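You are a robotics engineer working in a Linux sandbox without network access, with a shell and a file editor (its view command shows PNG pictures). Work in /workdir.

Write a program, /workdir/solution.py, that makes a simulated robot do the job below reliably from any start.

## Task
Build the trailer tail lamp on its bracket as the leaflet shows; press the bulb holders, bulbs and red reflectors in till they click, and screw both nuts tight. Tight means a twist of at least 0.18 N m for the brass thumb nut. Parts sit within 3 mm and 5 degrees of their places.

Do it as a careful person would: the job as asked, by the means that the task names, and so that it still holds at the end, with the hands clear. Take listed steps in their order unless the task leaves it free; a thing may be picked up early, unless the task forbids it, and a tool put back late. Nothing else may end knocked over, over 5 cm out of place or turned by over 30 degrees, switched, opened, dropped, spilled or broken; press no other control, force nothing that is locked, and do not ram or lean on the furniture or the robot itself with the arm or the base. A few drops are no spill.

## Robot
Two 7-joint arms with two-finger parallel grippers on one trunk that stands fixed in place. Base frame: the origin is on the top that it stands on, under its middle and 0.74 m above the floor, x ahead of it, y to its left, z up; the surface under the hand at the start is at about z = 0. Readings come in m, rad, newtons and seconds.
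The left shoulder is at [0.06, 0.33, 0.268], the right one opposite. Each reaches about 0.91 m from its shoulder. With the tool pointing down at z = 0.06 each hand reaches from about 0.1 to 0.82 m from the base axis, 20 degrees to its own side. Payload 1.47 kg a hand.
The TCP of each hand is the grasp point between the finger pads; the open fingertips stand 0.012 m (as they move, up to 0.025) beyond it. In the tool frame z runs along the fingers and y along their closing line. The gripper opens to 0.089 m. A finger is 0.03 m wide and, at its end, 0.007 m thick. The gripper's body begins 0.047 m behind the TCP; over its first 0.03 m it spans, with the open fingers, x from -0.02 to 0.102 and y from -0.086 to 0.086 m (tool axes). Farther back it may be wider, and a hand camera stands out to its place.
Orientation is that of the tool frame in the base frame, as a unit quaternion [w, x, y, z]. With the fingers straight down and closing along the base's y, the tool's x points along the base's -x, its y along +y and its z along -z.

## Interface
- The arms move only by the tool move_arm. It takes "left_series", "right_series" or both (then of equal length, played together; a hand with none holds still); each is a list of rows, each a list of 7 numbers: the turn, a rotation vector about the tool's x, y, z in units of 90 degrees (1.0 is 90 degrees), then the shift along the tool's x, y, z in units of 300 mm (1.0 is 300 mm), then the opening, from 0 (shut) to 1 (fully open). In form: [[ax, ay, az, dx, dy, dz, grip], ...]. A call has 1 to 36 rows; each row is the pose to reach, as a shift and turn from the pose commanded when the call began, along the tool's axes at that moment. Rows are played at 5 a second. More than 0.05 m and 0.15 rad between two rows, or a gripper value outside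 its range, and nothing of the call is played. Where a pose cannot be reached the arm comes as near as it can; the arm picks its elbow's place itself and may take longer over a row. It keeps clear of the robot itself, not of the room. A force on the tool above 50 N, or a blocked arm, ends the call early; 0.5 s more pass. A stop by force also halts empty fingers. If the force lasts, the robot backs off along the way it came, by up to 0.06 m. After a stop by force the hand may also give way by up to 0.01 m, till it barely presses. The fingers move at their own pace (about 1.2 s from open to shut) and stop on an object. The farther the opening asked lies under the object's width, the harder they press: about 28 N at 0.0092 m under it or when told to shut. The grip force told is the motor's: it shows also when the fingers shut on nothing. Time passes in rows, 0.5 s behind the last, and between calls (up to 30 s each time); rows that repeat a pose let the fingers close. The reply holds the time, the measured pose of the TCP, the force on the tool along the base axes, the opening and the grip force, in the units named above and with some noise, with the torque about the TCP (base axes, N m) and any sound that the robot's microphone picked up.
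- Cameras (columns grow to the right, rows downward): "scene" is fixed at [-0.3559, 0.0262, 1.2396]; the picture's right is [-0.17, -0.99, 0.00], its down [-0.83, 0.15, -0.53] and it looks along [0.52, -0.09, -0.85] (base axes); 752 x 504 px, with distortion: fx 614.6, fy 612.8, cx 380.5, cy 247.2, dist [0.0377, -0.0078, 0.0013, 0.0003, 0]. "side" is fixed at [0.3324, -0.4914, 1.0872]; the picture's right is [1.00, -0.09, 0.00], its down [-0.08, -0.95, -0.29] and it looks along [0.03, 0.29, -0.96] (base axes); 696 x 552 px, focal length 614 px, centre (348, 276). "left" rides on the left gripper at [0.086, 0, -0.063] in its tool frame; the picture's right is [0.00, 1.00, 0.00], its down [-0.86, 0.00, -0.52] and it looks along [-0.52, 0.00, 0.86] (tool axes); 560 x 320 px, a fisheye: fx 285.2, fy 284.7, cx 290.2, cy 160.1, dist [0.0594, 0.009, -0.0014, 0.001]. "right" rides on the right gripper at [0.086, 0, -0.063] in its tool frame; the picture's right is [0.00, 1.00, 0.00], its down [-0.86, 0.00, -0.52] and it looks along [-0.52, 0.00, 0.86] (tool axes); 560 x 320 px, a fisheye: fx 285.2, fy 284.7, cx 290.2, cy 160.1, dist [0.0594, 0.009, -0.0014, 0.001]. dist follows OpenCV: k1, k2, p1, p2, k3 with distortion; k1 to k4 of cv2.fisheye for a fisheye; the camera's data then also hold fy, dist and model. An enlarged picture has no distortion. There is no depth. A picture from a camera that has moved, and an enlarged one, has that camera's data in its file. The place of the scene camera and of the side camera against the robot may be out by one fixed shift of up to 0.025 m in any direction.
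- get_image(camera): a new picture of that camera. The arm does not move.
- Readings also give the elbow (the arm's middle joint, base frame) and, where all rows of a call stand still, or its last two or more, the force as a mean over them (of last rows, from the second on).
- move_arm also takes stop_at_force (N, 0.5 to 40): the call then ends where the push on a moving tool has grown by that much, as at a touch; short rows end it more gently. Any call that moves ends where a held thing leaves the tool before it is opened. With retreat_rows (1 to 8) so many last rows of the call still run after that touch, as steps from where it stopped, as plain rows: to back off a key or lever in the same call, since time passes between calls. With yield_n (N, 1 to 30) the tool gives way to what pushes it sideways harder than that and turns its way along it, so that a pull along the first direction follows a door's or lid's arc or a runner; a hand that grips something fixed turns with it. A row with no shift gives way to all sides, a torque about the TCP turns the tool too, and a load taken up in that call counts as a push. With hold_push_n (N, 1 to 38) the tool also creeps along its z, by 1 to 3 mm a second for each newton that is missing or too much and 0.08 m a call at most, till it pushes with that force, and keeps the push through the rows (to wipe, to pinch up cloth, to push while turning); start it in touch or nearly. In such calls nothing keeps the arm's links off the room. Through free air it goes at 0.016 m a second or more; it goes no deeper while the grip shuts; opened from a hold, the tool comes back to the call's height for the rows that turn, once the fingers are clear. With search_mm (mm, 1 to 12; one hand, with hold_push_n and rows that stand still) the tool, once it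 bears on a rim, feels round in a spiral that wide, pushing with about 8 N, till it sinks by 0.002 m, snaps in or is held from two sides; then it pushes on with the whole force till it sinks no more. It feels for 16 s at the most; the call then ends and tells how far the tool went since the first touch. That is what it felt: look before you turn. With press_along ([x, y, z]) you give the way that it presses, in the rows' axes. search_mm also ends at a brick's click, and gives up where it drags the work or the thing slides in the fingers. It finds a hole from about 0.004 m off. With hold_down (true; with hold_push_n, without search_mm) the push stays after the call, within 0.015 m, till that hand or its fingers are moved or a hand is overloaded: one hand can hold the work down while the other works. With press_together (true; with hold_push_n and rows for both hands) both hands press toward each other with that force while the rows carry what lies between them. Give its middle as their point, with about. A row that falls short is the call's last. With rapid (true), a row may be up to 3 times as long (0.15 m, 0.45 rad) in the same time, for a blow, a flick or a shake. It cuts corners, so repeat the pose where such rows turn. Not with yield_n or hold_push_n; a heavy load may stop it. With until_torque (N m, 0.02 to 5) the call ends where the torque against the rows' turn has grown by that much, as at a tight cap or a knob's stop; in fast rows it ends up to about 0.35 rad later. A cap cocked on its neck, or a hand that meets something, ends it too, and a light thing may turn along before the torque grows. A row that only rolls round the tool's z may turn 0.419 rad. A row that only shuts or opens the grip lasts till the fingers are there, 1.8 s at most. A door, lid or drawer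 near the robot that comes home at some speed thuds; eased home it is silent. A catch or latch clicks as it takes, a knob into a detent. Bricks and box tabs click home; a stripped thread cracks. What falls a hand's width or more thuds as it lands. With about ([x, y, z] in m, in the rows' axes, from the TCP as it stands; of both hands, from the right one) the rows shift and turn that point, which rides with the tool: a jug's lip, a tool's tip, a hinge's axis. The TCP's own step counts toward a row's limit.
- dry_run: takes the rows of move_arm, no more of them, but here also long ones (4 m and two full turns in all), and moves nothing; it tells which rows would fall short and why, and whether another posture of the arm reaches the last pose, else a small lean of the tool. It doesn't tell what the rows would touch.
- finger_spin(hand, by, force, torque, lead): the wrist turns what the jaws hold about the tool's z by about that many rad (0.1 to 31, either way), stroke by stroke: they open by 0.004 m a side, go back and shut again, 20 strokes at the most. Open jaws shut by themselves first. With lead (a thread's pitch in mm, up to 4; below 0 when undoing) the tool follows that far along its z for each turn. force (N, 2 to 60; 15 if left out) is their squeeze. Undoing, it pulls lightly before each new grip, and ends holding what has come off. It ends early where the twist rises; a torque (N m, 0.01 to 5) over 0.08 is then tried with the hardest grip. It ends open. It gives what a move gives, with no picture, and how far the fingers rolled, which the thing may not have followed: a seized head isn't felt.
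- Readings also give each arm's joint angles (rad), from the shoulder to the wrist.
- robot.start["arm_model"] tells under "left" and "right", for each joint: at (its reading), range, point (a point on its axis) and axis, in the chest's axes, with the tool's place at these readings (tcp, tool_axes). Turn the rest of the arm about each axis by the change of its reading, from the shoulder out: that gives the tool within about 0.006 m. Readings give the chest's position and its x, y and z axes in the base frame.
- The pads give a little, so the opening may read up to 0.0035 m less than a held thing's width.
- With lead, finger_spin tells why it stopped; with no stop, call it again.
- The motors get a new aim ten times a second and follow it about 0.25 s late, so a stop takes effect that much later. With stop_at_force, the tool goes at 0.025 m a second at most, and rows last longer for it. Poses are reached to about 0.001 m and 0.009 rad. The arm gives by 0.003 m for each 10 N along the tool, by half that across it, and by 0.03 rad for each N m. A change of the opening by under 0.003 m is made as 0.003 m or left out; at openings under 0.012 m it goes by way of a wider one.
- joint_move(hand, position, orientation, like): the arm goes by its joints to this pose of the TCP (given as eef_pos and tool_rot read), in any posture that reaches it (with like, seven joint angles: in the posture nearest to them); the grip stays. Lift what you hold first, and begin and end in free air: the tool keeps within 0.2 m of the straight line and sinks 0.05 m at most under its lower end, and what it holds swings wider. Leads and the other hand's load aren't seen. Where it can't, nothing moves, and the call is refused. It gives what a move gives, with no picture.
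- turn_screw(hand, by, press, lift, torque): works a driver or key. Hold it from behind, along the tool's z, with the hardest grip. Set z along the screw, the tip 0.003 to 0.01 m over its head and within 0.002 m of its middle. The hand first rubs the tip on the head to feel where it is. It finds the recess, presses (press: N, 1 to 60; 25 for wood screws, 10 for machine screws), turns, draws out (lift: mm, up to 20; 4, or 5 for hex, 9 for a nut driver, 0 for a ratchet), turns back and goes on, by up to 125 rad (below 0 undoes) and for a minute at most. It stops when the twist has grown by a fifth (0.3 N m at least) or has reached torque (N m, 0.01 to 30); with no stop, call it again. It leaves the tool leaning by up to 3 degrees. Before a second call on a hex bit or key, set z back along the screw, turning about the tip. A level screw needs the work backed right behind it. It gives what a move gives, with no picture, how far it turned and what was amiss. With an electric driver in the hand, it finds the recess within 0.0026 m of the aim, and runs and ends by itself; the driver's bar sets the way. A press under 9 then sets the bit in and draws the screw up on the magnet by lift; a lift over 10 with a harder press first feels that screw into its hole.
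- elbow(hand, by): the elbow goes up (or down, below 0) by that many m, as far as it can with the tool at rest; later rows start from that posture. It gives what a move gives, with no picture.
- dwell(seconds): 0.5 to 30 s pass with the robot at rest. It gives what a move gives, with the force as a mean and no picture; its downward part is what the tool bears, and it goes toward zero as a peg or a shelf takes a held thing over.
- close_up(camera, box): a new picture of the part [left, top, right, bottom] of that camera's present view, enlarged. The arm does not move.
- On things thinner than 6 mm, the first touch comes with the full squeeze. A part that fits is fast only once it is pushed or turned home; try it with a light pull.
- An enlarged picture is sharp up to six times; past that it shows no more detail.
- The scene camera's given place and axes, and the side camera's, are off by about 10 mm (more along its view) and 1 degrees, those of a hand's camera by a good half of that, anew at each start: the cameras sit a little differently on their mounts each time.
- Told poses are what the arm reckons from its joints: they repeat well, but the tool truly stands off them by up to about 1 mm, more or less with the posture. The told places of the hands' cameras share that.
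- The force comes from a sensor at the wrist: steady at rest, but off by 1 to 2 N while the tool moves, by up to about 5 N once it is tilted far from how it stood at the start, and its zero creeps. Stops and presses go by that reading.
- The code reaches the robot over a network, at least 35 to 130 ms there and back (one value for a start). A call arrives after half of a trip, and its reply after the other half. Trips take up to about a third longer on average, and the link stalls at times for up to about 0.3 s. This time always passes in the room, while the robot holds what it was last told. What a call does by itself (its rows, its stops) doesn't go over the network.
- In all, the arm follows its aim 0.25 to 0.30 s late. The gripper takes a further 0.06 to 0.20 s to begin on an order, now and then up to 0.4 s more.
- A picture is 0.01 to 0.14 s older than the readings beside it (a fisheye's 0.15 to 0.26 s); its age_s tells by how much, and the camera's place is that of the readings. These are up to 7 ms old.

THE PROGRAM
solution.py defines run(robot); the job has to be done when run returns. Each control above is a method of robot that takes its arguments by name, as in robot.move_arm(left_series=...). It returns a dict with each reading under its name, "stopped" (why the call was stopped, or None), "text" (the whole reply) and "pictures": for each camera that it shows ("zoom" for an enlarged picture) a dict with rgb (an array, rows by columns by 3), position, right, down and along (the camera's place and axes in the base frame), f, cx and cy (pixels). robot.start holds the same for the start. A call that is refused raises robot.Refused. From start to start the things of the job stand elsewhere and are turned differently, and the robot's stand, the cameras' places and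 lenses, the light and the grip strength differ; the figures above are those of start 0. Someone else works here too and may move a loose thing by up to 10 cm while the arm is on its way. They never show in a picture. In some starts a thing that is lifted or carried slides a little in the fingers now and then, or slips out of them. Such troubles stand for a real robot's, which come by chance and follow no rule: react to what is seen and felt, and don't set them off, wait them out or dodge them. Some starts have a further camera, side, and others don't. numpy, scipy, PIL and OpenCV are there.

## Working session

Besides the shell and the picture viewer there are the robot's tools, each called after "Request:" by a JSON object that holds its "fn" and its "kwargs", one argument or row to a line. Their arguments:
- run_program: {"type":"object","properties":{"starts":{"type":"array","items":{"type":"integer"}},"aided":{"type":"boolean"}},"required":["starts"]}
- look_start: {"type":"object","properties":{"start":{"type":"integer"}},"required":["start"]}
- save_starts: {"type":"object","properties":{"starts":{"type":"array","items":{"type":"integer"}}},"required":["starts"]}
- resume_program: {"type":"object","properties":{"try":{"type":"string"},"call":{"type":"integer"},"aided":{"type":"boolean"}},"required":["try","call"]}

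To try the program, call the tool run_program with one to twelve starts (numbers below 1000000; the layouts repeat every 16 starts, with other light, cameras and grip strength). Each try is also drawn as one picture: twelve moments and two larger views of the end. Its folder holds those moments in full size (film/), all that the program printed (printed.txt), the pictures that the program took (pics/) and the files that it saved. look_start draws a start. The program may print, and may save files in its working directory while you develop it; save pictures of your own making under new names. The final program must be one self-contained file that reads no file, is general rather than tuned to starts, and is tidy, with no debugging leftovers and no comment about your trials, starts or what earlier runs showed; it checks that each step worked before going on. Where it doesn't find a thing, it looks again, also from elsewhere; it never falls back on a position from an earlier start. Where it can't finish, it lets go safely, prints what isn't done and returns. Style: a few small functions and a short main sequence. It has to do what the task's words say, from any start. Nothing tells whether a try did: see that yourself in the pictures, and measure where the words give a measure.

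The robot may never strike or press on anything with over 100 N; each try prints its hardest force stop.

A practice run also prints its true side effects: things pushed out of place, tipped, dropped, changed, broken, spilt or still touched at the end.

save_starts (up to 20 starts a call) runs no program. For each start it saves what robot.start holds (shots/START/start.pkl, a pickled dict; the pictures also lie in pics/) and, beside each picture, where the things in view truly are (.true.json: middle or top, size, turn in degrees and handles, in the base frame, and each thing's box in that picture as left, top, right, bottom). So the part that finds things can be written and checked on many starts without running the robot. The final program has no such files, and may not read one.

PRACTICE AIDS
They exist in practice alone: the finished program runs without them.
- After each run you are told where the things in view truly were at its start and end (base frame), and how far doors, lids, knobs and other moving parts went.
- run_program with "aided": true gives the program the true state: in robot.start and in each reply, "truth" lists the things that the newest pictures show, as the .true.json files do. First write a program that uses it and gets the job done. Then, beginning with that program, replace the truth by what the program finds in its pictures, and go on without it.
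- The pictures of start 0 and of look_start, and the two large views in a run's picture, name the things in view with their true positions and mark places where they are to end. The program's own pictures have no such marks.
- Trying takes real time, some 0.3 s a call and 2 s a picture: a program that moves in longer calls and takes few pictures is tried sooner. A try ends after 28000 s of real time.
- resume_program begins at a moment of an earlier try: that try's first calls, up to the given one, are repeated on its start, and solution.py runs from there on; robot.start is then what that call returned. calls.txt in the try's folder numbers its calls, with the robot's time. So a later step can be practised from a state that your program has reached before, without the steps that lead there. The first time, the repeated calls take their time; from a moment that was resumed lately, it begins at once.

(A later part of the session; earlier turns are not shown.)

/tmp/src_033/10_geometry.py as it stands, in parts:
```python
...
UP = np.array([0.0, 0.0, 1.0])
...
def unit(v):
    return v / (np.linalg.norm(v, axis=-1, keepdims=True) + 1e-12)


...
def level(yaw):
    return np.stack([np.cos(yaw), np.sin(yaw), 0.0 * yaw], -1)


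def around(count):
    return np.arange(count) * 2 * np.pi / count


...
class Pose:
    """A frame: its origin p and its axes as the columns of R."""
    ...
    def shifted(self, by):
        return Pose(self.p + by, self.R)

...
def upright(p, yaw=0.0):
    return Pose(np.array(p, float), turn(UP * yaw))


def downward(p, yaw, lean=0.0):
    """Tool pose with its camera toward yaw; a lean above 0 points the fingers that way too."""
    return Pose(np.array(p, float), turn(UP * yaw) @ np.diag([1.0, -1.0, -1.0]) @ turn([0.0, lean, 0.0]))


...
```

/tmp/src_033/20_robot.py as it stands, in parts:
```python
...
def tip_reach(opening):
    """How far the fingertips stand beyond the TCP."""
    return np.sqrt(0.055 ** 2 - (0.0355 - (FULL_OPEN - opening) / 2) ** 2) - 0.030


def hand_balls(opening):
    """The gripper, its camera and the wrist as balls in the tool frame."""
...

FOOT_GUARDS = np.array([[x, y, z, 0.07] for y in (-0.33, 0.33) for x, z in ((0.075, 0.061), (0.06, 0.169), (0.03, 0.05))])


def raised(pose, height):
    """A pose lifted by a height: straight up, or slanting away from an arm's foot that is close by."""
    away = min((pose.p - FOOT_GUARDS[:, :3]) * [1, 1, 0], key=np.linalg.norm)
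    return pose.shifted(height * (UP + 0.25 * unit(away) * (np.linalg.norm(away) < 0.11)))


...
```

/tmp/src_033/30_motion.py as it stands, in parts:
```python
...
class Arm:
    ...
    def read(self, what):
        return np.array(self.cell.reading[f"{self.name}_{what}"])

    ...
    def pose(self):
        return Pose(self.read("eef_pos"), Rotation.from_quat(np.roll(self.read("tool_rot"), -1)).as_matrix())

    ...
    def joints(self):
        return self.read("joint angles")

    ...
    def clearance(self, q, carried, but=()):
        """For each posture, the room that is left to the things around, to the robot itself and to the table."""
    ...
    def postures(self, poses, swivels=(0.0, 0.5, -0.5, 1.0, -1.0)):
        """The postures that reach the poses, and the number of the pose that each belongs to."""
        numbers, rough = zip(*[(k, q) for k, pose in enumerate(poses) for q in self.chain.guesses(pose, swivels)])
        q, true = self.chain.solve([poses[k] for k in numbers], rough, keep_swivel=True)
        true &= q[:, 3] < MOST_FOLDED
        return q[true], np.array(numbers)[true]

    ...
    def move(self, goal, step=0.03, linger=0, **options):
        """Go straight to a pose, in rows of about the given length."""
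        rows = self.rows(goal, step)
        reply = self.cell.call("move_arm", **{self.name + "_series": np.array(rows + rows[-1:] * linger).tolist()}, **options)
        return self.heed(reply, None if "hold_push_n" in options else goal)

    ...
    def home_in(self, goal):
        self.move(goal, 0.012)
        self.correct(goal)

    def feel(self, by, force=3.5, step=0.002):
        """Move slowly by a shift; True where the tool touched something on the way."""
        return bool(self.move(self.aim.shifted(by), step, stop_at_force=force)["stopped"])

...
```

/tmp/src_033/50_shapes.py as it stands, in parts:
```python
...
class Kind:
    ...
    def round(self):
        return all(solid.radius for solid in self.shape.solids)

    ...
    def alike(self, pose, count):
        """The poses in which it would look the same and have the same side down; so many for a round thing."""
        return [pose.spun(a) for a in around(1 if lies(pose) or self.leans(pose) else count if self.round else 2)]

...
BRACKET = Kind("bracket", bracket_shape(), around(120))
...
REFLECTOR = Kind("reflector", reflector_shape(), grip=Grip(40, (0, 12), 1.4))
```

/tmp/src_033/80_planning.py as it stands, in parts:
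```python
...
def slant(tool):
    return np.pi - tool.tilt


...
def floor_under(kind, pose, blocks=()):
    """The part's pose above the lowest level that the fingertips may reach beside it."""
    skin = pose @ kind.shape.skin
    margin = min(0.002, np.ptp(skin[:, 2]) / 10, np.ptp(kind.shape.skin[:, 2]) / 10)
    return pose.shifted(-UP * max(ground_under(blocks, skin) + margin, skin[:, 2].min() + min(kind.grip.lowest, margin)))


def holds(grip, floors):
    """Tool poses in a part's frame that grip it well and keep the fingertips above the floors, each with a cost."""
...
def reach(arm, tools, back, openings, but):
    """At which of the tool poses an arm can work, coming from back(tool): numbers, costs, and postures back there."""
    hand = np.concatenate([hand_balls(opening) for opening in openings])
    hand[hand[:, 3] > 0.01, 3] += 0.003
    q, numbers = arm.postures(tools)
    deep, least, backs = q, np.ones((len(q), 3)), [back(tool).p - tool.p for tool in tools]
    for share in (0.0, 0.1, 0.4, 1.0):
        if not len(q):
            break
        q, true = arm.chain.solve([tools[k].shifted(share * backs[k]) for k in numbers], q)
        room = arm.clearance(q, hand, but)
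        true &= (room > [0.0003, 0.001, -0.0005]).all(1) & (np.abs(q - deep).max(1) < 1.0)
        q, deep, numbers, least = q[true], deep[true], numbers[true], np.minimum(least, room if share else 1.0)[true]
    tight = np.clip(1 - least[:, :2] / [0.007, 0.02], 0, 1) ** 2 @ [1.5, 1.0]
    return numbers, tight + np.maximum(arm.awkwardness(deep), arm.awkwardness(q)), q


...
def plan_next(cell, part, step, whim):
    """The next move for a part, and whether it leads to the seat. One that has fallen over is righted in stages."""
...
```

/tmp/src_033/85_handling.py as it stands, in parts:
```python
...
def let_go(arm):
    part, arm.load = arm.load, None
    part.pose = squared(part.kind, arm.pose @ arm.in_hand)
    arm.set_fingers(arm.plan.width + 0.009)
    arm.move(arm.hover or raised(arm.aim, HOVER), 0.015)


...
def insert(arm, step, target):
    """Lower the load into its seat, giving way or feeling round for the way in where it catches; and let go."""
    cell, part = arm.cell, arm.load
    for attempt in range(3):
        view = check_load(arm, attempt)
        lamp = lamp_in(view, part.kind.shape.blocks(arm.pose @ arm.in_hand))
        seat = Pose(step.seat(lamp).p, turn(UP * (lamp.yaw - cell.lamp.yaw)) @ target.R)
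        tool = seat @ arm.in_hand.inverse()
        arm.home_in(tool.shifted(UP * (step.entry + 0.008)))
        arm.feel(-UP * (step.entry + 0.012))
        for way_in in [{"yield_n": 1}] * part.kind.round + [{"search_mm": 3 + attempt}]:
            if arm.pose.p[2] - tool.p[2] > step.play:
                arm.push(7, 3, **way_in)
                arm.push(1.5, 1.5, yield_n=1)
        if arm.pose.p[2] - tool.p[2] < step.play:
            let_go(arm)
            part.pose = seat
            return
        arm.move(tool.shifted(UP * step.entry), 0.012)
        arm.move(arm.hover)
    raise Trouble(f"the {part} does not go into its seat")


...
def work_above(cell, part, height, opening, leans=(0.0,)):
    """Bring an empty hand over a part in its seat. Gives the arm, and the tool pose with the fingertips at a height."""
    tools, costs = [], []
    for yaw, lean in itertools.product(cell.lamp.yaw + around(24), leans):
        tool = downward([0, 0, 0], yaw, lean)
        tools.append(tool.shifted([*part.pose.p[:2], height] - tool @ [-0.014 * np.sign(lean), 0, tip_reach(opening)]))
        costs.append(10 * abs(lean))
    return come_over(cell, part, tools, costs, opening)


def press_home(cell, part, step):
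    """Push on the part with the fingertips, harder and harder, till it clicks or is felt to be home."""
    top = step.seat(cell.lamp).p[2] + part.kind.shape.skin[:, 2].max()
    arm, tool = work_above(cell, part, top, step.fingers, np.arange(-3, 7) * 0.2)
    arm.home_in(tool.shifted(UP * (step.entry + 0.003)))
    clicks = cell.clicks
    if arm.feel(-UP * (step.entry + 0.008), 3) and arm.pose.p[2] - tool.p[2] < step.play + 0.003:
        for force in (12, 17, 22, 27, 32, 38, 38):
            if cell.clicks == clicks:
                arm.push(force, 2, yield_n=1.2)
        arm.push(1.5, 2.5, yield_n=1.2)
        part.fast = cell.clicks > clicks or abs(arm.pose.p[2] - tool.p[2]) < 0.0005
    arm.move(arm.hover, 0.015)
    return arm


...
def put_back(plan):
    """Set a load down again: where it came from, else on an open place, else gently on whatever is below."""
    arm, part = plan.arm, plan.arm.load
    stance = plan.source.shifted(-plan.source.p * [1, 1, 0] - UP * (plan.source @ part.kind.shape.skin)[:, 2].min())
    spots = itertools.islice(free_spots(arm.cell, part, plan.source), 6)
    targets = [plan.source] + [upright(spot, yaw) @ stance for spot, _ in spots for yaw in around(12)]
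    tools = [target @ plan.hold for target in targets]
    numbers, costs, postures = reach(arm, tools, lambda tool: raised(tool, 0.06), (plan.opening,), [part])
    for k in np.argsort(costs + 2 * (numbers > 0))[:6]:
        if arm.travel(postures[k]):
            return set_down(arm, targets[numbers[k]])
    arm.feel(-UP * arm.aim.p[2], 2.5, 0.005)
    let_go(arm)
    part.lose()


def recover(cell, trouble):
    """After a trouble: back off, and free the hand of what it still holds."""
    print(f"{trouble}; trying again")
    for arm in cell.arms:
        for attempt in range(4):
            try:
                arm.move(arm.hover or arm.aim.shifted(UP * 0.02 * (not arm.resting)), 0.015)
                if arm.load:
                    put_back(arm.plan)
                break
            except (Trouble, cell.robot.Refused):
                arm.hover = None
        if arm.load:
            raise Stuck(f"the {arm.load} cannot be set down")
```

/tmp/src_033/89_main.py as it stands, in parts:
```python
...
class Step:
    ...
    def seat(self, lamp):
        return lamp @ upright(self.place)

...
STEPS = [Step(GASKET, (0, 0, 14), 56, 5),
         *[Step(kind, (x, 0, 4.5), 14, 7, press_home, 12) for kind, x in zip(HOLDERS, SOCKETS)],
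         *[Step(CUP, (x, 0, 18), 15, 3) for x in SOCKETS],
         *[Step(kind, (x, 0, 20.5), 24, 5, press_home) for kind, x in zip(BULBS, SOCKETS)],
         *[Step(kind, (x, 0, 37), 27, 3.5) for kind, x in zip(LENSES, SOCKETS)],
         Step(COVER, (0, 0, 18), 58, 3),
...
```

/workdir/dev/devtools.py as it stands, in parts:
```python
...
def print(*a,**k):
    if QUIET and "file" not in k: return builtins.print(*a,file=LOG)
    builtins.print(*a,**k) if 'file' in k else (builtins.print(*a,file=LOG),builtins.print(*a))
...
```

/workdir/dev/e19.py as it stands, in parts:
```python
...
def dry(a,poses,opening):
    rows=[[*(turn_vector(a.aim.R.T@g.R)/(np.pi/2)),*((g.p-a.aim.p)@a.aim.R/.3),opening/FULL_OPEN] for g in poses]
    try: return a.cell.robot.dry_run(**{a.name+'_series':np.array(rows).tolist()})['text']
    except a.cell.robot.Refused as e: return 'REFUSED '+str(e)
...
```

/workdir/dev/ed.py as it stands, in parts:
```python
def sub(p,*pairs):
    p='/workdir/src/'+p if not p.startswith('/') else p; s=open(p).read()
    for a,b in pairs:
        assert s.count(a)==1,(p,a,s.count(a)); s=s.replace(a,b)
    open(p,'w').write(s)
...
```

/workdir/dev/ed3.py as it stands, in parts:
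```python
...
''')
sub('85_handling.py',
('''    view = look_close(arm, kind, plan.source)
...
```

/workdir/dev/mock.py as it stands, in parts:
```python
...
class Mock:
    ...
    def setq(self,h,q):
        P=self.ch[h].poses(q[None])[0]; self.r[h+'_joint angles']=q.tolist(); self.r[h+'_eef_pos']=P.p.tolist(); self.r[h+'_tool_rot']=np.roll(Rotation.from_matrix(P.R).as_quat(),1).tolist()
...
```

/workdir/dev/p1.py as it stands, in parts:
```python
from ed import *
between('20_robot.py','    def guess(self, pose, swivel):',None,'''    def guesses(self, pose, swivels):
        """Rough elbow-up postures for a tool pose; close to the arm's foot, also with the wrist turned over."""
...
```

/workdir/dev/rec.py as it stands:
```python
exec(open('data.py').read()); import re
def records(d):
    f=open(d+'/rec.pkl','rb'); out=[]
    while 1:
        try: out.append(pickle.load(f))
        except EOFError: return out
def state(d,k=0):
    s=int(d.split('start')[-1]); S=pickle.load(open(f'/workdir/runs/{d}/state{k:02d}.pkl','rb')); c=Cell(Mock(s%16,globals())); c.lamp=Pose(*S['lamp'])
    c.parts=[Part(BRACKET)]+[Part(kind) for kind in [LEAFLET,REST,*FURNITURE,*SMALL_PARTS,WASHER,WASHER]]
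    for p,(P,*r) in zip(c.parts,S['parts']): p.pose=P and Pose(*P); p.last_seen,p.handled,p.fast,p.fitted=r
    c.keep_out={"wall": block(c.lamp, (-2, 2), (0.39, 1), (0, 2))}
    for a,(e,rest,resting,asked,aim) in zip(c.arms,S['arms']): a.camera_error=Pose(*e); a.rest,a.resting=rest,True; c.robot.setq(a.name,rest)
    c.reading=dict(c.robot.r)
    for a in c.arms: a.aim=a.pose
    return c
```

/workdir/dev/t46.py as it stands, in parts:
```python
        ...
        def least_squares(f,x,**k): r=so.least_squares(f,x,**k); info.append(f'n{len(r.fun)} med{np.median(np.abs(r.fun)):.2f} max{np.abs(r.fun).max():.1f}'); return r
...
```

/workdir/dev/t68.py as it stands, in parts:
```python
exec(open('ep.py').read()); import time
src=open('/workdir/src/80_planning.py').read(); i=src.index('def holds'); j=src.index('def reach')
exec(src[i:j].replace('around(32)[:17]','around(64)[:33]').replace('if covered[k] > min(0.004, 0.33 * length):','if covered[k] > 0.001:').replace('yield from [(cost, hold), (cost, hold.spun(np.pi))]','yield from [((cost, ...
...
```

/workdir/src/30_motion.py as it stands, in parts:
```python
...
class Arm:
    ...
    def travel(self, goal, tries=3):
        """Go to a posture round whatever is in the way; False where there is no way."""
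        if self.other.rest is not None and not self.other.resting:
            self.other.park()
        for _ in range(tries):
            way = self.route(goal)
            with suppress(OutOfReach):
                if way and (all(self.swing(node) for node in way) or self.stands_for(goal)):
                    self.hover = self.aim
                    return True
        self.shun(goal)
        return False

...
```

Request:
{"fn": "run_program", "kwargs": {
  "starts": [118]
}}

```text
start 118: the program ran to its end; ended at 71 s after 487 calls; force stops 0; side effects: none; picture: runs/035_start118/film.png
truly, at the start (base frame, m): blue lamp gasket middle [0.238, -0.023, 0.014], turned 1.0 degrees; black lamp cover middle [0.117, -0.449, 0.017], turned 2.0 degrees; chrome reflector cup middle [0.299, -0.198, 0.013], turned -103.0 degrees; orange lamp lens middle [0.31, -0.399, 0.019], turned 67.0 degrees; chrome reflector cup middle [0.067, -0.667, 0.013], turned 67.0 degrees; red lamp lens middle [-0.013, -0.228, 0.019], turned -156.0 degrees; chrome reflector cup middle [0.302, -0.649, 0.013], turned 15.0 degrees; white lamp lens middle [0.082, -0.576, 0.019], turned -90.0 degrees; nylon washer middle [0.111, 0.105, 0.02], turned -94.0 degrees; nylon washer middle [0.108, 0.056, 0.02], turned -94.0 degrees; orange bulb holder middle [0.233, 0.082, 0.014], turned 115.0 degrees; orange lamp bulb middle [0.098, -0.109, 0.01], turned 113.0 degrees; red bulb holder middle [0.4, 0.142, 0.014], turned 7.0 degrees; red lamp bulb middle [-0.015, -0.131, 0.009], turned 157.0 degrees; white bulb holder middle [0.054, -0.111, 0.014], turned -13.0 degrees; white lamp bulb middle [0.16, -0.267, 0.013], turned 27.0 degrees
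truly, at the end (base frame, m): blue lamp gasket middle [0.238, -0.023, 0.014], turned 1.0 degrees; black lamp cover middle [0.117, -0.449, 0.017], turned 2.0 degrees; chrome reflector cup middle [0.299, -0.198, 0.013], turned -103.0 degrees; orange lamp lens middle [0.31, -0.399, 0.019], turned 67.0 degrees; chrome reflector cup middle [0.067, -0.667, 0.013], turned 67.0 degrees; red lamp lens middle [-0.013, -0.228, 0.019], turned -156.0 degrees; chrome reflector cup middle [0.302, -0.649, 0.013], turned 15.0 degrees; white lamp lens middle [0.082, -0.576, 0.019], turned -90.0 degrees; nylon washer middle [0.111, 0.105, 0.02], turned -94.0 degrees; nylon washer middle [0.108, 0.056, 0.02], turned -94.0 degrees; orange bulb holder middle [0.233, 0.082, 0.014], turned 115.0 degrees; orange lamp bulb middle [0.098, -0.109, 0.01], turned 113.0 degrees; red bulb holder middle [0.4, 0.142, 0.014], turned 7.0 degrees; red lamp bulb middle [-0.015, -0.131, 0.009], turned 157.0 degrees; white bulb holder middle [0.054, -0.111, 0.014], turned -13.0 degrees; white lamp bulb middle [0.16, -0.267, 0.013], turned 27.0 degrees
```

```bash
cd /workdir/dev; export OMP_NUM_THREADS=1 OPENBLAS_NUM_THREADS=1; grep -n "^at\|cannot" ../runs/035_start118/log.txt; cat > t83.py <<'E'
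exec(open('rec.py').read()); import collections
np.set_printoptions(suppress=True,linewidth=200)
f=open('/workdir/runs/035_start118/dry.pkl','rb'); D=[]
while 1:
    try: D.append(pickle.load(f))
    except EOFError: break
c=state('033_start118',0); R=c.arms[1]; why=collections.Counter(); S=[]
for d in D:
    m=re.search(r'\(row (\d+): ([^;]*);',d['text']); k=int(m[1]) if m else 37; why[m and m[2][:30],k<3]+=1
    if not m or k<3 or 'body' not in m[2]: continue
    P=Pose((d['line'][k-1][0]+d['line'][k-2][0])/2,d['line'][k-1][1]); hb=hand_balls(d['opening']); B=np.c_[P@hb[:,:3],hb[:,3]]
    G=np.linalg.norm(B[:,None,:3]-FOOT_GUARDS[:3,:3],axis=-1)-B[:,None,3]-FOOT_GUARDS[:3,3]; i,j=np.unravel_index(G.argmin(),G.shape)
    S.append(dict(P=(P.p,P.R),w=d['opening'],g=G.min(),i=i,j=j,z=d['z'],yaw=d['yaw'],lean=d['lean'],q=d['q']))
print(len(D),why); pickle.dump(S,open('s035.pkl','wb'))
if __name__=='__main__':
  for w in (.04,.049,.016,0):
    T=sorted([s for s in S if abs(s['w']-w)<.003],key=lambda s:s['z'])
    print(w,len(T),' '.join(f"{s['z']*1000:.0f}:{s['g']*1000:.0f}" for s in T))
E
timeout 100 python3 t83.py
```

```text
15:at [ 0.894  0.176 -1.375  2.573 -2.979 -0.929  2.906]
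29:at [-1.681  0.171  1.361  2.574  2.981 -0.927 -2.911]
460 Counter({("the arm would meet the robot's", False): 451, ("the arm would meet the robot's", True): 9})
0.04 114 8:-0 8:-0 9:1 9:4 9:0 9:4 10:1 11:0 11:-0 12:0 12:-0 12:4 12:1 13:0 13:2 13:1 14:1 14:1 14:-0 15:1 16:0 16:2 17:2 17:2 18:1 18:2 18:2 18:-0 20:2 20:1 21:2 22:-0 22:1 24:-1 25:2 25:2 27:1 29:3 30:2 31:1 31:0 31:2 32:0 33:1 33:16 34:1 34:1 34:0 36:-1 36:-1 37:8 39:-0 40:-2 41:-2 43:-2 44:-5 46:-2 47:-2 47:0 47:-3 48:-1 48:-2 48:-1 48:-3 51:-7 51:-1 52:-2 52:-2 53:-2 53:-8 55:-2 55:-2 56:-3 56:-2 58:-3 59:-9 59:-2 59:-2 59:-3 60:-0 61:-1 62:-1 62:-2 62:-0 62:-8 63:-1 64:0 64:-17 65:-1 65:-2 65:-1 66:-2 66:-6 68:-1 68:-0 70:1 70:1 70:1 71:0 71:1 72:-3 74:2 74:-1 75:0 75:1 75:1 75:-6 77:0 77:2 78:2 79:4 79:2 80:3 80:3
0.049 113 9:-1 10:1 11:1 11:3 11:2 12:3 12:1 12:12 14:-0 14:-0 14:1 16:2 16:1 17:3 17:1 18:3 19:2 20:3 20:2 21:1 21:-0 21:1 22:1 23:1 24:-2 24:2 25:3 27:-0 27:3 27:2 27:2 28:2 28:0 29:2 30:2 31:0 31:7 31:1 32:1 33:0 33:1 34:0 36:-1 36:1 36:0 36:-1 39:-1 39:-1 39:-2 39:-1 40:-1 42:-1 43:-4 44:-3 45:-0 46:-2 46:-1 47:-2 47:-2 49:-3 49:1 49:-2 49:-2 49:-1 50:-1 52:-3 52:-2 52:-2 53:-2 53:-2 54:-1 54:-2 55:-2 56:-8 57:-2 57:-3 57:-9 58:-3 58:-1 58:-3 58:-2 59:-2 59:-1 60:-2 61:-2 62:-1 63:-1 64:-0 64:-1 64:-1 65:-2 67:-2 67:0 67:1 67:-0 68:1 68:-0 69:0 70:1 70:1 71:-0 72:1 75:-10 75:2 76:1 77:1 77:2 78:3 79:3 79:1 79:2 80:1 80:3
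0.016 113 8:2 8:-0 9:1 10:5 10:3 13:0 13:4 15:1 17:2 17:0 18:-1 18:2 19:1 19:2 19:8 19:1 20:2 20:-2 21:-1 22:1 22:1 24:3 24:1 24:-1 24:2 25:1 25:3 26:2 27:2 27:-2 27:2 27:0 28:2 28:1 28:0 28:1 29:2 29:1 29:2 32:-3 33:1 33:7 34:1 34:-1 34:-0 35:0 35:0 35:-0 36:-0 37:0 37:-0 37:-1 38:-4 38:0 39:-1 39:-1 41:-2 41:-5 41:-5 41:-2 41:-2 42:-1 43:-2 44:-2 44:-1 45:-1 45:1 45:-1 46:-4 46:-2 49:-3 50:-2 51:-1 52:-2 52:-2 53:-2 53:-2 55:-2 55:-3 56:-3 56:-2 56:-2 56:-3 57:-2 58:-2 58:-2 59:-2 60:-2 61:-2 61:-1 61:-2 61:-2 61:-1 62:-1 62:-9 63:-2 63:-1 64:-1 67:-4 68:11 69:-1 70:-14 70:-1 71:1 74:1 74:2 75:2 75:1 75:1 75:3 78:2 79:2 79:2
0 111 9:1 9:5 10:-0 10:-1 11:-0 11:-1 12:0 13:0 13:-0 14:0 14:0 16:4 16:1 17:1 17:0 17:-0 18:3 19:3 20:1 21:-3 21:-1 21:1 23:3 23:1 24:-2 25:2 25:3 26:2 26:2 27:1 28:-0 29:1 29:2 29:1 30:-1 30:1 32:1 32:1 32:-0 35:-0 35:-1 35:-0 35:-1 36:-0 36:-1 36:-0 37:2 37:-0 38:-2 39:-1 39:-2 40:-4 41:-2 42:-2 44:-0 44:-2 44:-2 46:-2 46:2 46:1 47:-3 48:1 48:-2 48:-3 50:-1 51:-3 52:-2 52:-2 54:-2 54:-4 54:-8 56:-3 56:-1 56:-3 56:-12 57:-2 57:-1 57:-3 59:-3 59:-3 59:-3 62:-2 63:-3 63:-1 63:-3 63:-1 63:-2 66:-1 66:-2 66:-1 66:-1 66:-1 66:-1 67:-1 67:-0 67:-1 67:-0 68:-0 69:-0 69:-0 70:0 70:-1 70:-1 72:0 73:17 74:1 74:1 75:2 75:0 78:3 79:3
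```

```bash
cd /workdir/dev; export OMP_NUM_THREADS=1 OPENBLAS_NUM_THREADS=1; cat > t84.py <<'E'
exec(open('rec.py').read())
np.set_printoptions(suppress=True,linewidth=200,precision=4)
S=pickle.load(open('s035.pkl','rb')); S=[s for s in S if s['g']<.007]
O=[s for s in pickle.load(open('dry_samples.pkl','rb')) if s['body'] and (s['arm']=='left' or s['q'][3]<3.0 and abs(s['q'][4])<1.7)]
print(len(S),len(O))
p=np.array([s['P'][0] for s in S]); R=np.array([s['P'][1] for s in S]); w=np.array([s['w'] for s in S]); tip=tip_reach(w)
def dist(x,nf,ng):
    F=x[:3*nf].reshape(nf,3); G=x[3*nf:].reshape(ng,4); out=[]
    for sx,a,b in F:
        for s in(-1,1):
          for t in (-1,1):
            c=p+np.einsum('nij,nj->ni',R,np.c_[0*w+t*sx,s*(w/2+a),tip-b]); out.append(np.linalg.norm(c[:,None]-G[:,:3],axis=-1)-G[:,3])
    return np.concatenate(out,1)
rng=np.random.default_rng(0)
for nf,ng in((1,1),(1,2),(1,3),(2,2),(2,3)):
    best=None
    for k in range(25):
        x=np.r_[np.array([[.005,.004,.006+.015*i] for i in range(nf)]).ravel(),np.array([[.07,-.33,z,.08] for z in ([.05],[.03,.09],[.0,.05,.1])[ng-1]]).ravel()]+rng.normal(0,.005,3*nf+4*ng)
        r=least_squares(lambda x:dist(x,nf,ng).min(1),x,loss='soft_l1',f_scale=.0005)
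        if not best or r.cost<best.cost: best=r
    print(nf,ng,best.x,np.percentile(best.fun*1000,[1,5,25,50,75,95,99]).round(1))
E
timeout 500 python3 t84.py
```

```text
444 177
1 1 [ 0.      0.0014  0.013   0.068  -0.3255  0.061   0.0954] [-3.1 -2.3 -1.1 -0.1  1.5  6.8 11.6]
1 2 [ 0.      0.0008  0.0115  0.0863 -0.3353  0.0531  0.074   0.0717 -0.3271  0.0771  0.0896] [-2.6 -1.8 -0.9 -0.   0.9  7.  11.4]
1 3 [ 0.      0.0009  0.0117  0.0855 -0.3363 -0.0265  0.0777  0.0849 -0.3345  0.0536  0.0756  0.0736 -0.3278  0.0803  0.0877] [-2.6 -1.9 -0.9 -0.   0.8  7.  11.4]
2 2 [ 0.0008  0.0024  0.0075  0.0312 -0.0137  0.1077  0.0778 -0.3309  0.0534  0.0805 -0.0628 -0.2572  0.1069  0.2386] [-3.4 -2.  -0.6 -0.   0.7  2.1  3.8]
2 3 [  -0.0008    0.0024    0.0075    0.0312   -0.0137    0.1077   25.4286 -295.0752 -284.3221 -285.89      0.0778   -0.3309    0.0534    0.0805   -0.0628   -0.2572    0.1069    0.2386] [-3.4 -2.  -0.6 -0.   0.7  2.1  3.8]
```

```bash
cd /workdir/dev; export OMP_NUM_THREADS=1 OPENBLAS_NUM_THREADS=1; sed -n '/^def reflector_shape/,/^$/p' ../src/50_shapes.py; sed -n '/^def bracket_shape/,/^$/p' ../src/50_shapes.py; cat > t85.py <<'E'
exec(open('rec.py').read())
np.set_printoptions(suppress=True,linewidth=200,precision=4)
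c=state('033_start118',19); R=c.arms[1]; st=STEPS[19]; part=[p for p in c.parts if p.kind is REFLECTOR and not p.fitted][0]
def true(P,w):
    C=np.array([P@[0,s*(w/2+.0024),tip_reach(w)-.0075] for s in(-1,1)]); C2=np.array([P@[0,s*(w/2+.0014),tip_reach(w)-.013] for s in(-1,1)])
    return (np.linalg.norm(C-[.0778,-.3309,.0534],axis=1)-.0805).min(),(np.linalg.norm(C2-[.068,-.3255,.061],axis=1)-.0954).min()
targets=REFLECTOR.alike(st.seat(c.lamp),48)
for cost,hold in list(holds(REFLECTOR.grip,[floor_under(REFLECTOR,part.pose),upright([0,0,-REFLECTOR.grip.lowest])])):
    sl=slant(targets[0]@hold)
    if sl>.62 or sl<.15: continue
    tools=[t@hold for t in targets]; q,k=R.postures(tools)
    if not len(q): continue
    room=R.clearance(q,np.r_[hand_balls(.049)],[part]); ok=(room>[0.0003,0.001,-.0005]).all(1)
    if not ok.any(): continue
    m=np.array([[min(true(tools[i].shifted(UP*z),.04)) for z in(0,.01,.015)] for i in k]); b=np.argmax(m[:,2]-9*~ok)
    print(round(cost,2),round(sl,2),hold.p,'tip x %.4f'%(hold@[0,0,tip_reach(.04)])[0],'yaw %.2f'%tools[k[b]].yaw,(m[b]*1000).round(1),(room[b]*1000).round(1),ok.sum())
E
timeout 500 python3 t85.py
```

```text
def reflector_shape():
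    shape = Shape(3).turned((20, 0), (20, 12), (17, 13.6), (4, 14.2)).lines(ring(20, 9.8), ring(8.3, 0))
    shape.painted("red", ring(5.5, 0, sides=4), side="bottom").painted("plain", ring(14, 0, sides=8), side="bottom")
    return shape.painted("red", ring(14, 13.6, sides=8), ring(6, 14, sides=3))

def bracket_shape():
    shape = Shape(5).box((-160, 160), (-93.3, 47), (0, PLATE_TOP)).box((-140, 140), (-30, 30), (PLATE_TOP, 14))
    for x in SOCKETS:
        shape.hole(9.5, 14, PLATE_TOP, x).lines(oblong((x - 20, x + 20), (-52, -40), PLATE_TOP))
    for x in STUDS:
        shape.turned((4, 14), (4, 69), (3, 70), x=x).lines(ring(3, 70, x))
        shape.turned((8, PLATE_TOP), (8, 10), (7, 11), x=x, y=PEG_LINE)
    shape.painted("dark", *[oblong((-x, x), (-18, 18), 14)[1:] for x in (31, 100)])
    shape.painted("pale", oblong((-95, 95), (-84, 39), PLATE_TOP)[1:], oblong((-150, 150), (-84, 0), PLATE_TOP)[1:])
    return shape.painted("orange", ring(2, PLATE_TOP, -62, -46, 2)).painted("red", ring(2, PLATE_TOP, 0, -46, 2))

1.47 0.39 [-0.0097  0.      0.0295] tip x -0.0006 yaw -0.13 [9.5 6.3 5.1] [ 0.3 13.2  7.5] 6
0.48 0.39 [0.0028 0.     0.0292] tip x 0.0120 yaw -0.52 [ 3.7  0.3 -1. ] [1.3 9.8 7.2] 7
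1.36 0.39 [-0.0001  0.      0.0297] tip x 0.0091 yaw -0.39 [5.7 2.4 1.1] [ 2.8 12.   7.7] 4
```

```bash
cd /workdir/dev; export OMP_NUM_THREADS=1 OPENBLAS_NUM_THREADS=1; cat > t86.py <<'E'
exec(open('t85.py').read().split('targets=')[0])
S=pickle.load(open('s035.pkl','rb'))
print('outliers',[(round(s['yaw'],2),round(s['lean'],2),round(s['z'],3),round(min(true(Pose(*s['P']),s['w']))*1000)) for s in S if min(true(Pose(*s['P']),s['w']))>.003])
seat=st.seat(c.lamp).p; print(seat)
for lean in (.2,.26,.33,.39,.46):
  for tx in (0,.004,.009):
    row=[]
    for yaw in (-.13,-.26,-.39,-.52,-.65,-.78):
        t=downward([0,0,0],yaw,-lean); t=t.shifted(seat-level(yaw)*tx+UP*(.0014+.015*np.sin(lean))-t.R[:,2]*tip_reach(.04))
        q,k=R.postures([t])
        if not len(q): row.append('      -      '); continue
        hand=hand_balls(.049); room=R.clearance(q,hand,[part]); b=room[:,1].argmax()
        row.append('%4.1f/%4.1f/%3.0f'%(min(true(t.shifted(UP*.012),.04))*1000,room[b,0]*1000,room[b,1]*1000))
    print(lean,tx,' '.join(row))
E
timeout 500 python3 t86.py
```

```text
outliers [(-0.24, -0.52, 0.08, 4), (-0.76, -0.22, 0.012, 10), (-0.82, -0.18, 0.034, 7), (-0.48, -0.18, 0.044, 10), (0.2, -0.17, 0.009, 7), (0.02, -0.2, 0.027, 4), (-0.27, -0.24, 0.018, 5), (-0.53, -0.2, 0.011, 13), (-0.55, -0.2, 0.048, 8), (-0.37, -0.7, 0.079, 3), (-0.03, -0.2, 0.017, 6), (-0.18, -0.2, 0.013, 10), (-0.51, -0.22, 0.014, 11), (-0.06, -0.24, 0.018, 3), (0.08, -0.5, 0.079, 4), (-0.42, -0.21, 0.014, 13), (-0.55, -0.15, 0.075, 4), (-0.83, -0.18, 0.02, 9), (-0.1, -0.16, 0.049, 6), (0.13, -0.21, 0.011, 3), (-0.39, -0.26, 0.024, 4), (-0.5, -0.24, 0.014, 10), (-0.1, -0.46, 0.08, 4), (-0.73, -0.23, 0.027, 6), (-0.87, -0.27, 0.01, 7), (-0.44, -0.21, 0.041, 4), (-0.66, -0.22, 0.027, 6), (-0.72, -0.19,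 0.01, 15), (-0.44, -0.26, 0.02, 4), (0.09, -0.22, 0.013, 8), (-0.51, -0.17, 0.041, 8), (-0.04, -0.49, 0.079, 3), (-0.5, -0.25, 0.009, 9), (-0.82, -0.19, 0.022, 10), (-0.51, -0.16, 0.038, 11), (-0.93, -0.24, 0.027, 4), (0.29, -0.2, 0.029, 3), (-0.68, -0.16, 0.034, 12), (-0.85, -0.47, 0.079, 3), (-0.85, -0.29, 0.009, 8), (0.14, -0.22, 0.048, 6), (0.15, -0.23, 0.046, 4), (-0.36, -0.24, 0.021, 5), (-0.69, -0.17, 0.054, 3), (-1.04, -0.17, 0.046, 10), (0.06, -0.24, 0.016, 10), (-1.0, -0.2, 0.019, 11), (-0.73, -0.18, 0.016, 14), (0.09, -0.26, 0.018, 7), (-0.7, -0.29, 0.009, 5), (-0.14, -0.29, 0.037, 7), (-0.93, -0.26, 0.033, 16), (0.16, -0.27, 0.031, 6), (-0.24, -0.19, 0.012, 23), (-0.91, -0.27, 0.019, 8), (-0.62, -0.74, 0.075, 3), (-0.0, -0.33, 0.068, 12), (0.11, -0.29, 0.033, 7), (-0.29, -0.26, 0.018, 3), (-0.73, -0.67, 0.078, 3), (-0.63, -0.35, 0.073, 18)]
[ 0.1547 -0.3696  0.004 ]
0.2 0       -             -             -             -             -             -      
0.2 0.004       -             -             -             -             -             -      
0.2 0.009       -             -             -             -             -             -      
0.26 0  4.1/ 3.0/  9  6.8/ 2.2/  8  9.4/-0.8/  8 10.0/-3.3/  8  7.4/-5.4/  9  4.7/-7.3/  9
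0.26 0.004  0.3/ 3.0/  5  2.9/ 3.0/  5  5.6/ 2.9/  5  6.2/ 0.1/  5  3.5/-2.5/  5       -      
0.26 0.009       -       -1.9/ 3.0/ -0  0.8/ 3.0/ -0  1.5/ 3.0/ -0       -             -      
0.33 0  4.7/ 3.1/ 12  7.4/-0.3/ 16 10.1/-3.2/ 17 10.7/-5.6/ 17  8.0/-7.4/ 16  5.3/-8.5/ 12
0.33 0.004  0.9/ 3.1/  8  3.6/ 3.1/ 12  6.2/ 0.5/ 13  6.8/-2.1/ 13  4.2/-4.8/ 12  1.5/-6.9/  9
0.33 0.009 -3.9/ 3.1/  4 -1.3/ 3.1/  7  1.5/ 3.1/  8  2.1/ 2.2/  8 -0.6/-1.1/  8 -3.3/-3.9/  4
0.39 0  5.3/ 1.0/ 13  8.0/-2.3/ 16 10.6/-5.2/ 20 11.2/-7.4/ 21  8.6/-9.0/ 17  5.9/-10.0/ 13
0.39 0.004  1.4/ 2.8/  9  4.1/ 1.5/ 13  6.8/-1.5/ 17  7.4/-4.2/ 17  4.7/-6.6/ 13  2.0/-8.1/  9
0.39 0.009 -3.3/-0.5/  4 -0.7/-0.4/  8  2.0/ 2.5/ 12  2.6/-0.1/ 12 -0.1/-3.1/  9 -2.7/-5.6/  5
0.46 0  5.9/-1.3/ 14  8.6/-4.6/ 17 11.3/-7.3/ 21 11.9/-9.5/ 21  9.3/-10.9/ 17  6.5/-11.7/ 14
0.46 0.004  2.1/ 1.8/ 10  4.8/-0.8/ 14  7.4/-3.8/ 17  8.0/-6.7/ 17  5.4/-8.5/ 14  2.7/-8.9/ 10
0.46 0.009 -2.7/-2.7/  5 -0.1/-2.7/  9  2.6/-0.8/ 13  3.3/-2.7/ 13  0.6/-5.5/  9 -2.1/-7.6/  6
```

```bash
cd /workdir/dev; export OMP_NUM_THREADS=1 OPENBLAS_NUM_THREADS=1; cat > t87.py <<'E'
exec(open('t85.py').read().split('targets=')[0])
part.pose=st.seat(c.lamp); top=part.pose.p[2]+.0142
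for off in (.014,.011,.008,.005):
  tools=[];info=[]
  for yaw,lean in itertools.product(c.lamp.yaw+around(24),np.arange(-3,7)*.2):
    t=downward([0,0,0],yaw,lean); tools.append(t.shifted([*part.pose.p[:2],top]-t@[-off*np.sign(lean),0,tip_reach(.016)])-0); tools[-1]=tools[-1].shifted(UP*(.014-off)*abs(np.sin(lean))); info.append((yaw,lean))
  for a in c.arms:
    k,cost,q=reach(a,tools,lambda t:raised(t,.05),(.016,),[part])
    for b in np.argsort(cost)[:4]: print(off,a.name,np.round(info[k[b]],2),'cost %.2f'%cost[b],q[b].round(1),'true',[round(min(true(tools[k[b]].shifted(UP*z),.016))*1000,1) for z in(0,.01)])
E
timeout 500 python3 t87.py; cd ../runs; for d in 033_start1*; do sed -n '/STEP 18/,$p' $d/log.txt | grep -B0 "snap" | grep -o "hold_push_n': [0-9.]*" | cut -d' ' -f2 | tr '\n' ' '; echo -n "| "; done
```

```text
32 17 | 22 | 27 27 | 17 22 | 17 32 | 27 22 | 32 | 32 27 | 22 17 | 22 17 | 22 27 | | Traceback (most recent call last):
  File "/workdir/dev/t87.py", line 6, in <module>
    t=downward([0,0,0],yaw,lean); tools.append(t.shifted([*part.pose.p[:2],top]-t@[-off*np.sign(lean),0,tip_reach(.016)])-0); tools[-1]=tools[-1].shifted(UP*(.014-off)*abs(np.sin(lean))); info.append((yaw,lean))
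                                               ~~~~~~~~~~~~~~~~~~~~~~~~~~~~~~~~~~~~~~~~~~~~~~~~~~~~~~~~~~~~~~~~~~~~~~~~~~^~
TypeError: unsupported operand type(s) for -: 'Pose' and 'int'
```

```bash
cd /workdir/dev; export OMP_NUM_THREADS=1 OPENBLAS_NUM_THREADS=1; sed -i 's/tip_reach(.016)\])-0)/tip_reach(.016)]))/' t87.py; timeout 500 python3 t87.py
```

```text
0.014 right [1.57 1.2 ] cost 0.83 [-2.6  0.6  1.2  2.7 -0.1  1.4 -2.6] true [np.float64(-0.2), np.float64(-2.0)]
0.014 right [1.57 1.2 ] cost 1.09 [ 0.1  0.5 -1.2  2.6  0.6  1.7  2.9] true [np.float64(-0.2), np.float64(-2.0)]
0.014 right [-0.52 -0.6 ] cost 1.58 [ 0.7  0.8 -1.4  2.6 -2.6 -1.2  2.3] true [np.float64(0.7), np.float64(-1.3)]
0.014 right [-0.52 -0.6 ] cost 1.59 [-1.7  0.8  1.4  2.6  2.6 -1.2 -2.3] true [np.float64(0.7), np.float64(-1.3)]
0.011 right [1.57 1.2 ] cost 0.80 [-2.6  0.6  1.2  2.7 -0.1  1.4 -2.6] true [np.float64(0.4), np.float64(-1.4)]
0.011 right [1.57 1.2 ] cost 1.06 [ 0.1  0.5 -1.2  2.6  0.6  1.7  2.9] true [np.float64(0.4), np.float64(-1.4)]
0.011 right [1.57 0.8 ] cost 1.39 [-0.6  0.4 -0.7  2.6 -2.6 -1.1 -0.2] true [np.float64(-2.5), np.float64(-4.5)]
0.011 right [1.31 1.2 ] cost 1.43 [-2.9  0.5  1.3  2.7  0.   1.4 -2.6] true [np.float64(-1.7), np.float64(-3.8)]
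0.008 right [1.57 1.2 ] cost 0.76 [-2.6  0.6  1.2  2.7 -0.1  1.4 -2.6] true [np.float64(0.9), np.float64(-0.9)]
0.008 right [1.57 1.2 ] cost 1.02 [ 0.   0.5 -1.2  2.6  0.6  1.7  2.9] true [np.float64(0.9), np.float64(-0.9)]
0.008 right [1.57 0.8 ] cost 1.30 [-0.6  0.4 -0.7  2.6 -2.6 -1.1 -0.2] true [np.float64(-1.4), np.float64(-3.5)]
0.008 right [1.31 1.2 ] cost 1.34 [-2.9  0.5  1.3  2.7  0.   1.4 -2.6] true [np.float64(-1.3), np.float64(-3.5)]
0.005 right [1.57 1.2 ] cost 0.73 [-2.6  0.6  1.2  2.6 -0.1  1.4 -2.6] true [np.float64(1.5), np.float64(-0.3)]
0.005 right [1.57 1.2 ] cost 0.98 [ 0.   0.5 -1.2  2.6  0.6  1.7  2.9] true [np.float64(1.5), np.float64(-0.3)]
0.005 right [1.57 0.8 ] cost 1.21 [-0.6  0.4 -0.7  2.6 -2.6 -1.1 -0.2] true [np.float64(-0.4), np.float64(-2.4)]
0.005 right [1.83 1.2 ] cost 1.24 [-2.3  0.7  1.2  2.6 -0.1  1.5 -2.5] true [np.float64(4.2), np.float64(2.5)]
```

```bash
cd /workdir/dev; export OMP_NUM_THREADS=1 OPENBLAS_NUM_THREADS=1; cat > t88.py <<'E'
exec(open('rec.py').read())
np.set_printoptions(suppress=True,linewidth=200,precision=4)
S=[s for s in pickle.load(open('s035.pkl','rb')) if s['lean']<-.3 and s['g']<.007]
O=[s for s in pickle.load(open('dry_samples.pkl','rb')) if s['body'] and (s['arm']=='left' or s['q'][3]<3.0 and abs(s['q'][4])<1.7)]
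def B(s): h=hand_balls(s['w']); return np.c_[Pose(*s['P'])@h[:,:3]-[0,-.33,0],h[:,3]]
A,Bo=np.array([B(s) for s in S]),np.array([B(s) for s in O]); print(len(A),len(Bo))
def dist(G,X): return (np.linalg.norm(X[:,:,None,:3]-np.c_[G[:,0],0*G[:,0],G[:,1]],axis=-1)-X[:,:,None,3]-G[:,2]).min((1,2))
P=lambda f:np.percentile(f*1000,[1,5,25,50,75,90,95,99]).round(1)
G0=np.array([[.075,.061,.07],[.06,.169,.07],[.03,.05,.07]]); print('now',P(dist(G0,A)),P(dist(G0,Bo)))
for init in ([[.075,.061,.07],[.06,.169,.07]],[[.075,.045,.07],[.075,.08,.07],[.06,.169,.07]]):
    r=least_squares(lambda x:np.r_[dist(x.reshape(-1,3),A),dist(x.reshape(-1,3),Bo)],np.ravel(init),loss='soft_l1',f_scale=.001); G=r.x.reshape(-1,3); print(G,P(dist(G,A)),P(dist(G,Bo)))
for G in ([[.074,.048,.07],[.072,.075,.07],[.06,.169,.07]],[[.073,.05,.07],[.07,.08,.07],[.06,.169,.07]]):
    G=np.array(G); print(G.ravel(),P(dist(G,A)),P(dist(G,Bo)))
E
timeout 500 python3 t88.py
```

```text
335 177
now [-3.  -2.4 -1.5 -0.2  1.1  2.1  2.5  3.2] [-7.4 -5.8 -2.3 -0.8  0.6  2.3  3.3  6.1]
[[0.0754 0.0598 0.0692]
 [0.0588 0.1697 0.07  ]] [-2.6 -2.  -1.   0.2  1.4  2.4  3.   3.8] [-6.9 -5.5 -1.8 -0.5  1.   3.   4.1  7.4]
[[0.0777 0.0534 0.066 ]
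 [0.0761 0.0731 0.0672]
 [0.0582 0.1701 0.0698]] [-2.2 -1.2 -0.4  0.2  0.8  1.4  1.7  2.5] [-7.1 -5.  -2.3 -0.5  0.6  1.6  2.7  6.7]
[0.074 0.048 0.07  0.072 0.075 0.07  0.06  0.169 0.07 ] [-5.2 -3.8 -1.4 -0.4  0.7  1.4  1.8  2.3] [-8.6 -7.  -4.7 -2.1 -0.4  0.8  1.4  4.8]
[0.073 0.05  0.07  0.07  0.08  0.07  0.06  0.169 0.07 ] [-3.6 -2.3 -0.4  0.5  1.8  2.9  3.5  4. ] [-7.9 -5.8 -3.8 -1.6  0.7  2.   2.8  6. ]
```

```bash
cd /workdir/dev; cat ed.py; python3 - <<'E'
exec(open('ed.py').read())
sub('20_robot.py',
('''FOOT_GUARDS = np.array([[x, y, z, 0.07] for y in (-0.33, 0.33) for x, z in ((0.075, 0.061), (0.06, 0.169), (0.03, 0.05))])


def raised(pose, height):
    """A pose lifted by a height: straight up, or slanting away from an arm's foot that is close by."""
    away = min((pose.p - FOOT_GUARDS[:, :3]) * [1, 1, 0], key=np.linalg.norm)
    return pose.shifted(height * (UP + 0.25 * unit(away) * (np.linalg.norm(away) < 0.11)))
''','''FOOT_GUARDS = np.array([[x, y, z, radius] for y in (-0.33, 0.33)  # balls that the robot keeps its hands out of
                        for x, z, radius in ((0.078, 0.053, 0.066), (0.076, 0.073, 0.067), (0.058, 0.17, 0.07), (0.03, 0.05, 0.07))])


def outward(point):
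    """The level direction away from an arm's foot that is close by; else nothing."""
    away = min((point - FOOT_GUARDS[:, :3]) * [1, 1, 0], key=np.linalg.norm)
    return unit(away) * (np.linalg.norm(away) < 0.11)


def raised(pose, height):
    """A pose lifted by a height: straight up, or slanting away from an arm's foot."""
    return pose.shifted(height * (UP + 0.25 * outward(pose.p)))
'''))
sub('80_planning.py',
('''    tight = np.clip(1 - least[:, :2] / [0.007, 0.02], 0, 1) ** 2 @ [1.5, 1.0]
''','''    tight = np.clip(1 - least[:, [0, 1, 1]] / [0.007, 0.02, 0.007], 0, 1) ** 2 @ [1.5, 1.0, 4.0]
'''))
sub('85_handling.py',
('''        arm.home_in(tool.shifted(UP * (step.entry + 0.008)))
        arm.feel(-UP * (step.entry + 0.012))
''','''        brink = tool.shifted(UP * (step.entry + 0.001))
        arm.home_in(raised(brink, 0.007))
        if not arm.feel(brink.p - raised(brink, 0.007).p):
            arm.feel(-UP * (step.entry + 0.005))
'''),
('''        tools.append(tool.shifted([*part.pose.p[:2], height] - tool @ [-0.014 * np.sign(lean), 0, tip_reach(opening)]))
''','''        tools.append(tool.shifted(spot - tool @ [-0.014 * np.sign(lean), 0, tip_reach(opening)]))
'''),
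('''    tools, costs = [], []
    for yaw, lean in itertools.product(cell.lamp.yaw''','''    spot, tools, costs = [*part.pose.p[:2], height] + 0.004 * outward(part.pose.p), [], []
    for yaw, lean in itertools.product(cell.lamp.yaw'''),
('''    arm.home_in(tool.shifted(UP * (step.entry + 0.003)))
    clicks = cell.clicks
''','''    arm.home_in(tool.shifted(UP * (step.entry + 0.003)))
    clicks = cell.clicks
'''),
('''    arm.feel(-UP * arm.aim.p[2], 2.5, 0.005)
    let_go(arm)
''','''    with suppress(OutOfReach):
        arm.feel(-UP * arm.aim.p[2], 2.5, 0.005)
    let_go(arm)
'''),
('''                arm.move(arm.hover or arm.aim.shifted(UP * 0.02 * (not arm.resting)), 0.015)
                if arm.load:
''','''                with suppress(OutOfReach):
                    arm.move(arm.hover or raised(arm.aim, 0.02 * (not arm.resting)), 0.015)
                if arm.load:
'''))
E
export OMP_NUM_THREADS=1 OPENBLAS_NUM_THREADS=1; cat > t89.py <<'E'
exec(open('rec.py').read()); import time
np.set_printoptions(suppress=True,linewidth=200,precision=4)
def true(P,w):
    C=np.array([P@[0,s*(w/2+.0024),tip_reach(w)-.0075] for s in(-1,1)]); C2=np.array([P@[0,s*(w/2+.0014),tip_reach(w)-.013] for s in(-1,1)])
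    return round(1000*min((np.linalg.norm(C-[.0778,-.3309,.0534],axis=1)-.0805).min(),(np.linalg.norm(C2-[.068,-.3255,.061],axis=1)-.0954).min()),1)
for d in ('033_start118','033_start113'):
  for dx in (0,-.001,.001):
    c=state(d,19); st=STEPS[19]; part=[p for p in c.parts if p.kind is REFLECTOR and not p.fitted][0]
    for p in c.parts:
        if p.fitted or p.kind is BRACKET: p.pose=p.pose.shifted([dx,0,0])
    c.lamp=c.lamp.shifted([dx,0,0]); t0=time.time()
    plan,fit_=plan_next(c,part,st,0); tool=plan.target.shifted(-UP*st.play)@plan.hold; brink=tool.shifted(UP*.008)
    print(d,dx,fit_,plan.arm.name,'%.1f'%plan.cost,'sl %.2f yaw %.2f'%(slant(tool),tool.yaw),'tx %.4f'%(plan.hold@[0,0,tip_reach(.04)])[0],plan.above_target.round(1),[true(p,.04) for p in(tool,brink,raised(brink,.007),raised(brink,.02),raised(brink,.035))],'%.0fs'%(time.time()-t0))
    part.pose=st.seat(c.lamp); c.robot.setq('right',plan.above_target); c.reading=dict(c.robot.r); a=c.arms[1]; a.aim=a.pose; a.resting=False
    a,tool=work_above(c,part,part.pose.p[2]+.0142,.016,np.arange(-3,7)*.2); print('   press',a.name,'sl %.2f yaw %.2f'%(slant(tool),tool.yaw),a.joints.round(1),[true(tool.shifted(UP*z),.016) for z in (0,.01)])
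E
timeout 560 python3 -u t89.py 2>&1 | sed 's/np.float64//g'
```

```text
def sub(p,*pairs):
    p='/workdir/src/'+p if not p.startswith('/') else p; s=open(p).read()
    for a,b in pairs:
        assert s.count(a)==1,(p,a,s.count(a)); s=s.replace(a,b)
    open(p,'w').write(s)
def between(p,a,b,new):
    p='/workdir/src/'+p; s=open(p).read(); i=s.index(a); j=s.index(b,i) if b else len(s); open(p,'w').write(s[:i]+new+s[j:])
033_start118 0 True right 3.7 sl 0.39 yaw -0.39 tx 0.0120 [ 1.1  0.3 -1.6  2.7 -2.9 -0.9  2.7] [(3.2), (0.4), (0.1), (1.0), (4.3)] 25s
   press right sl 0.40 yaw -0.52 [ 1.1  0.2 -1.6  2.7 -2.9 -0.9  2.9] [(1.4), (-0.8)]
033_start118 -0.001 True right 4.0 sl 0.39 yaw -0.39 tx 0.0120 [ 1.1  0.3 -1.6  2.7 -2.9 -0.9  2.8] [(2.3), (-0.5), (-0.8), (0.0), (3.3)] 26s
   press right sl 0.40 yaw -0.52 [ 1.1  0.2 -1.6  2.7 -2.9 -0.9  2.9] [(0.6), (-1.6)]
033_start118 0.001 True right 3.5 sl 0.39 yaw -0.39 tx 0.0120 [ 1.1  0.3 -1.6  2.7 -2.9 -0.9  2.7] [(4.1), (1.3), (1.1), (2.0), (5.3)] 22s
   press right sl 0.40 yaw -0.52 [ 1.1  0.2 -1.6  2.7 -2.9 -0.9  2.9] [(2.2), (0.1)]
033_start113 0 True right 3.8 sl 0.39 yaw -0.39 tx 0.0120 [ 1.1  0.3 -1.6  2.7 -2.9 -0.9  2.7] [(2.9), (0.1), (-0.2), (0.7), (3.9)] 28s
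   press right sl 0.40 yaw -0.52 [ 1.1  0.2 -1.6  2.7 -2.9 -0.9  2.9] [(1.3), (-0.9)]
033_start113 -0.001 True right 4.1 sl 0.39 yaw -0.52 tx 0.0120 [ 1.1  0.3 -1.7  2.7 -2.9 -0.9  2.8] [(3.0), (0.2), (-0.1), (0.8), (4.1)] 29s
   press right sl 0.40 yaw -0.52 [ 1.1  0.2 -1.6  2.7 -2.9 -0.9  2.9] [(0.4), (-1.7)]
033_start113 0.001 True right 3.6 sl 0.39 yaw -0.39 tx 0.0120 [ 1.1  0.3 -1.6  2.7 -2.9 -0.9  2.7] [(3.8), (1.0), (0.7), (1.6), (4.9)] 27s
   press right sl 0.40 yaw -0.52 [ 1.1  0.2 -1.6  2.7 -2.9 -0.9  2.9] [(2.1), (-0.0)]
```

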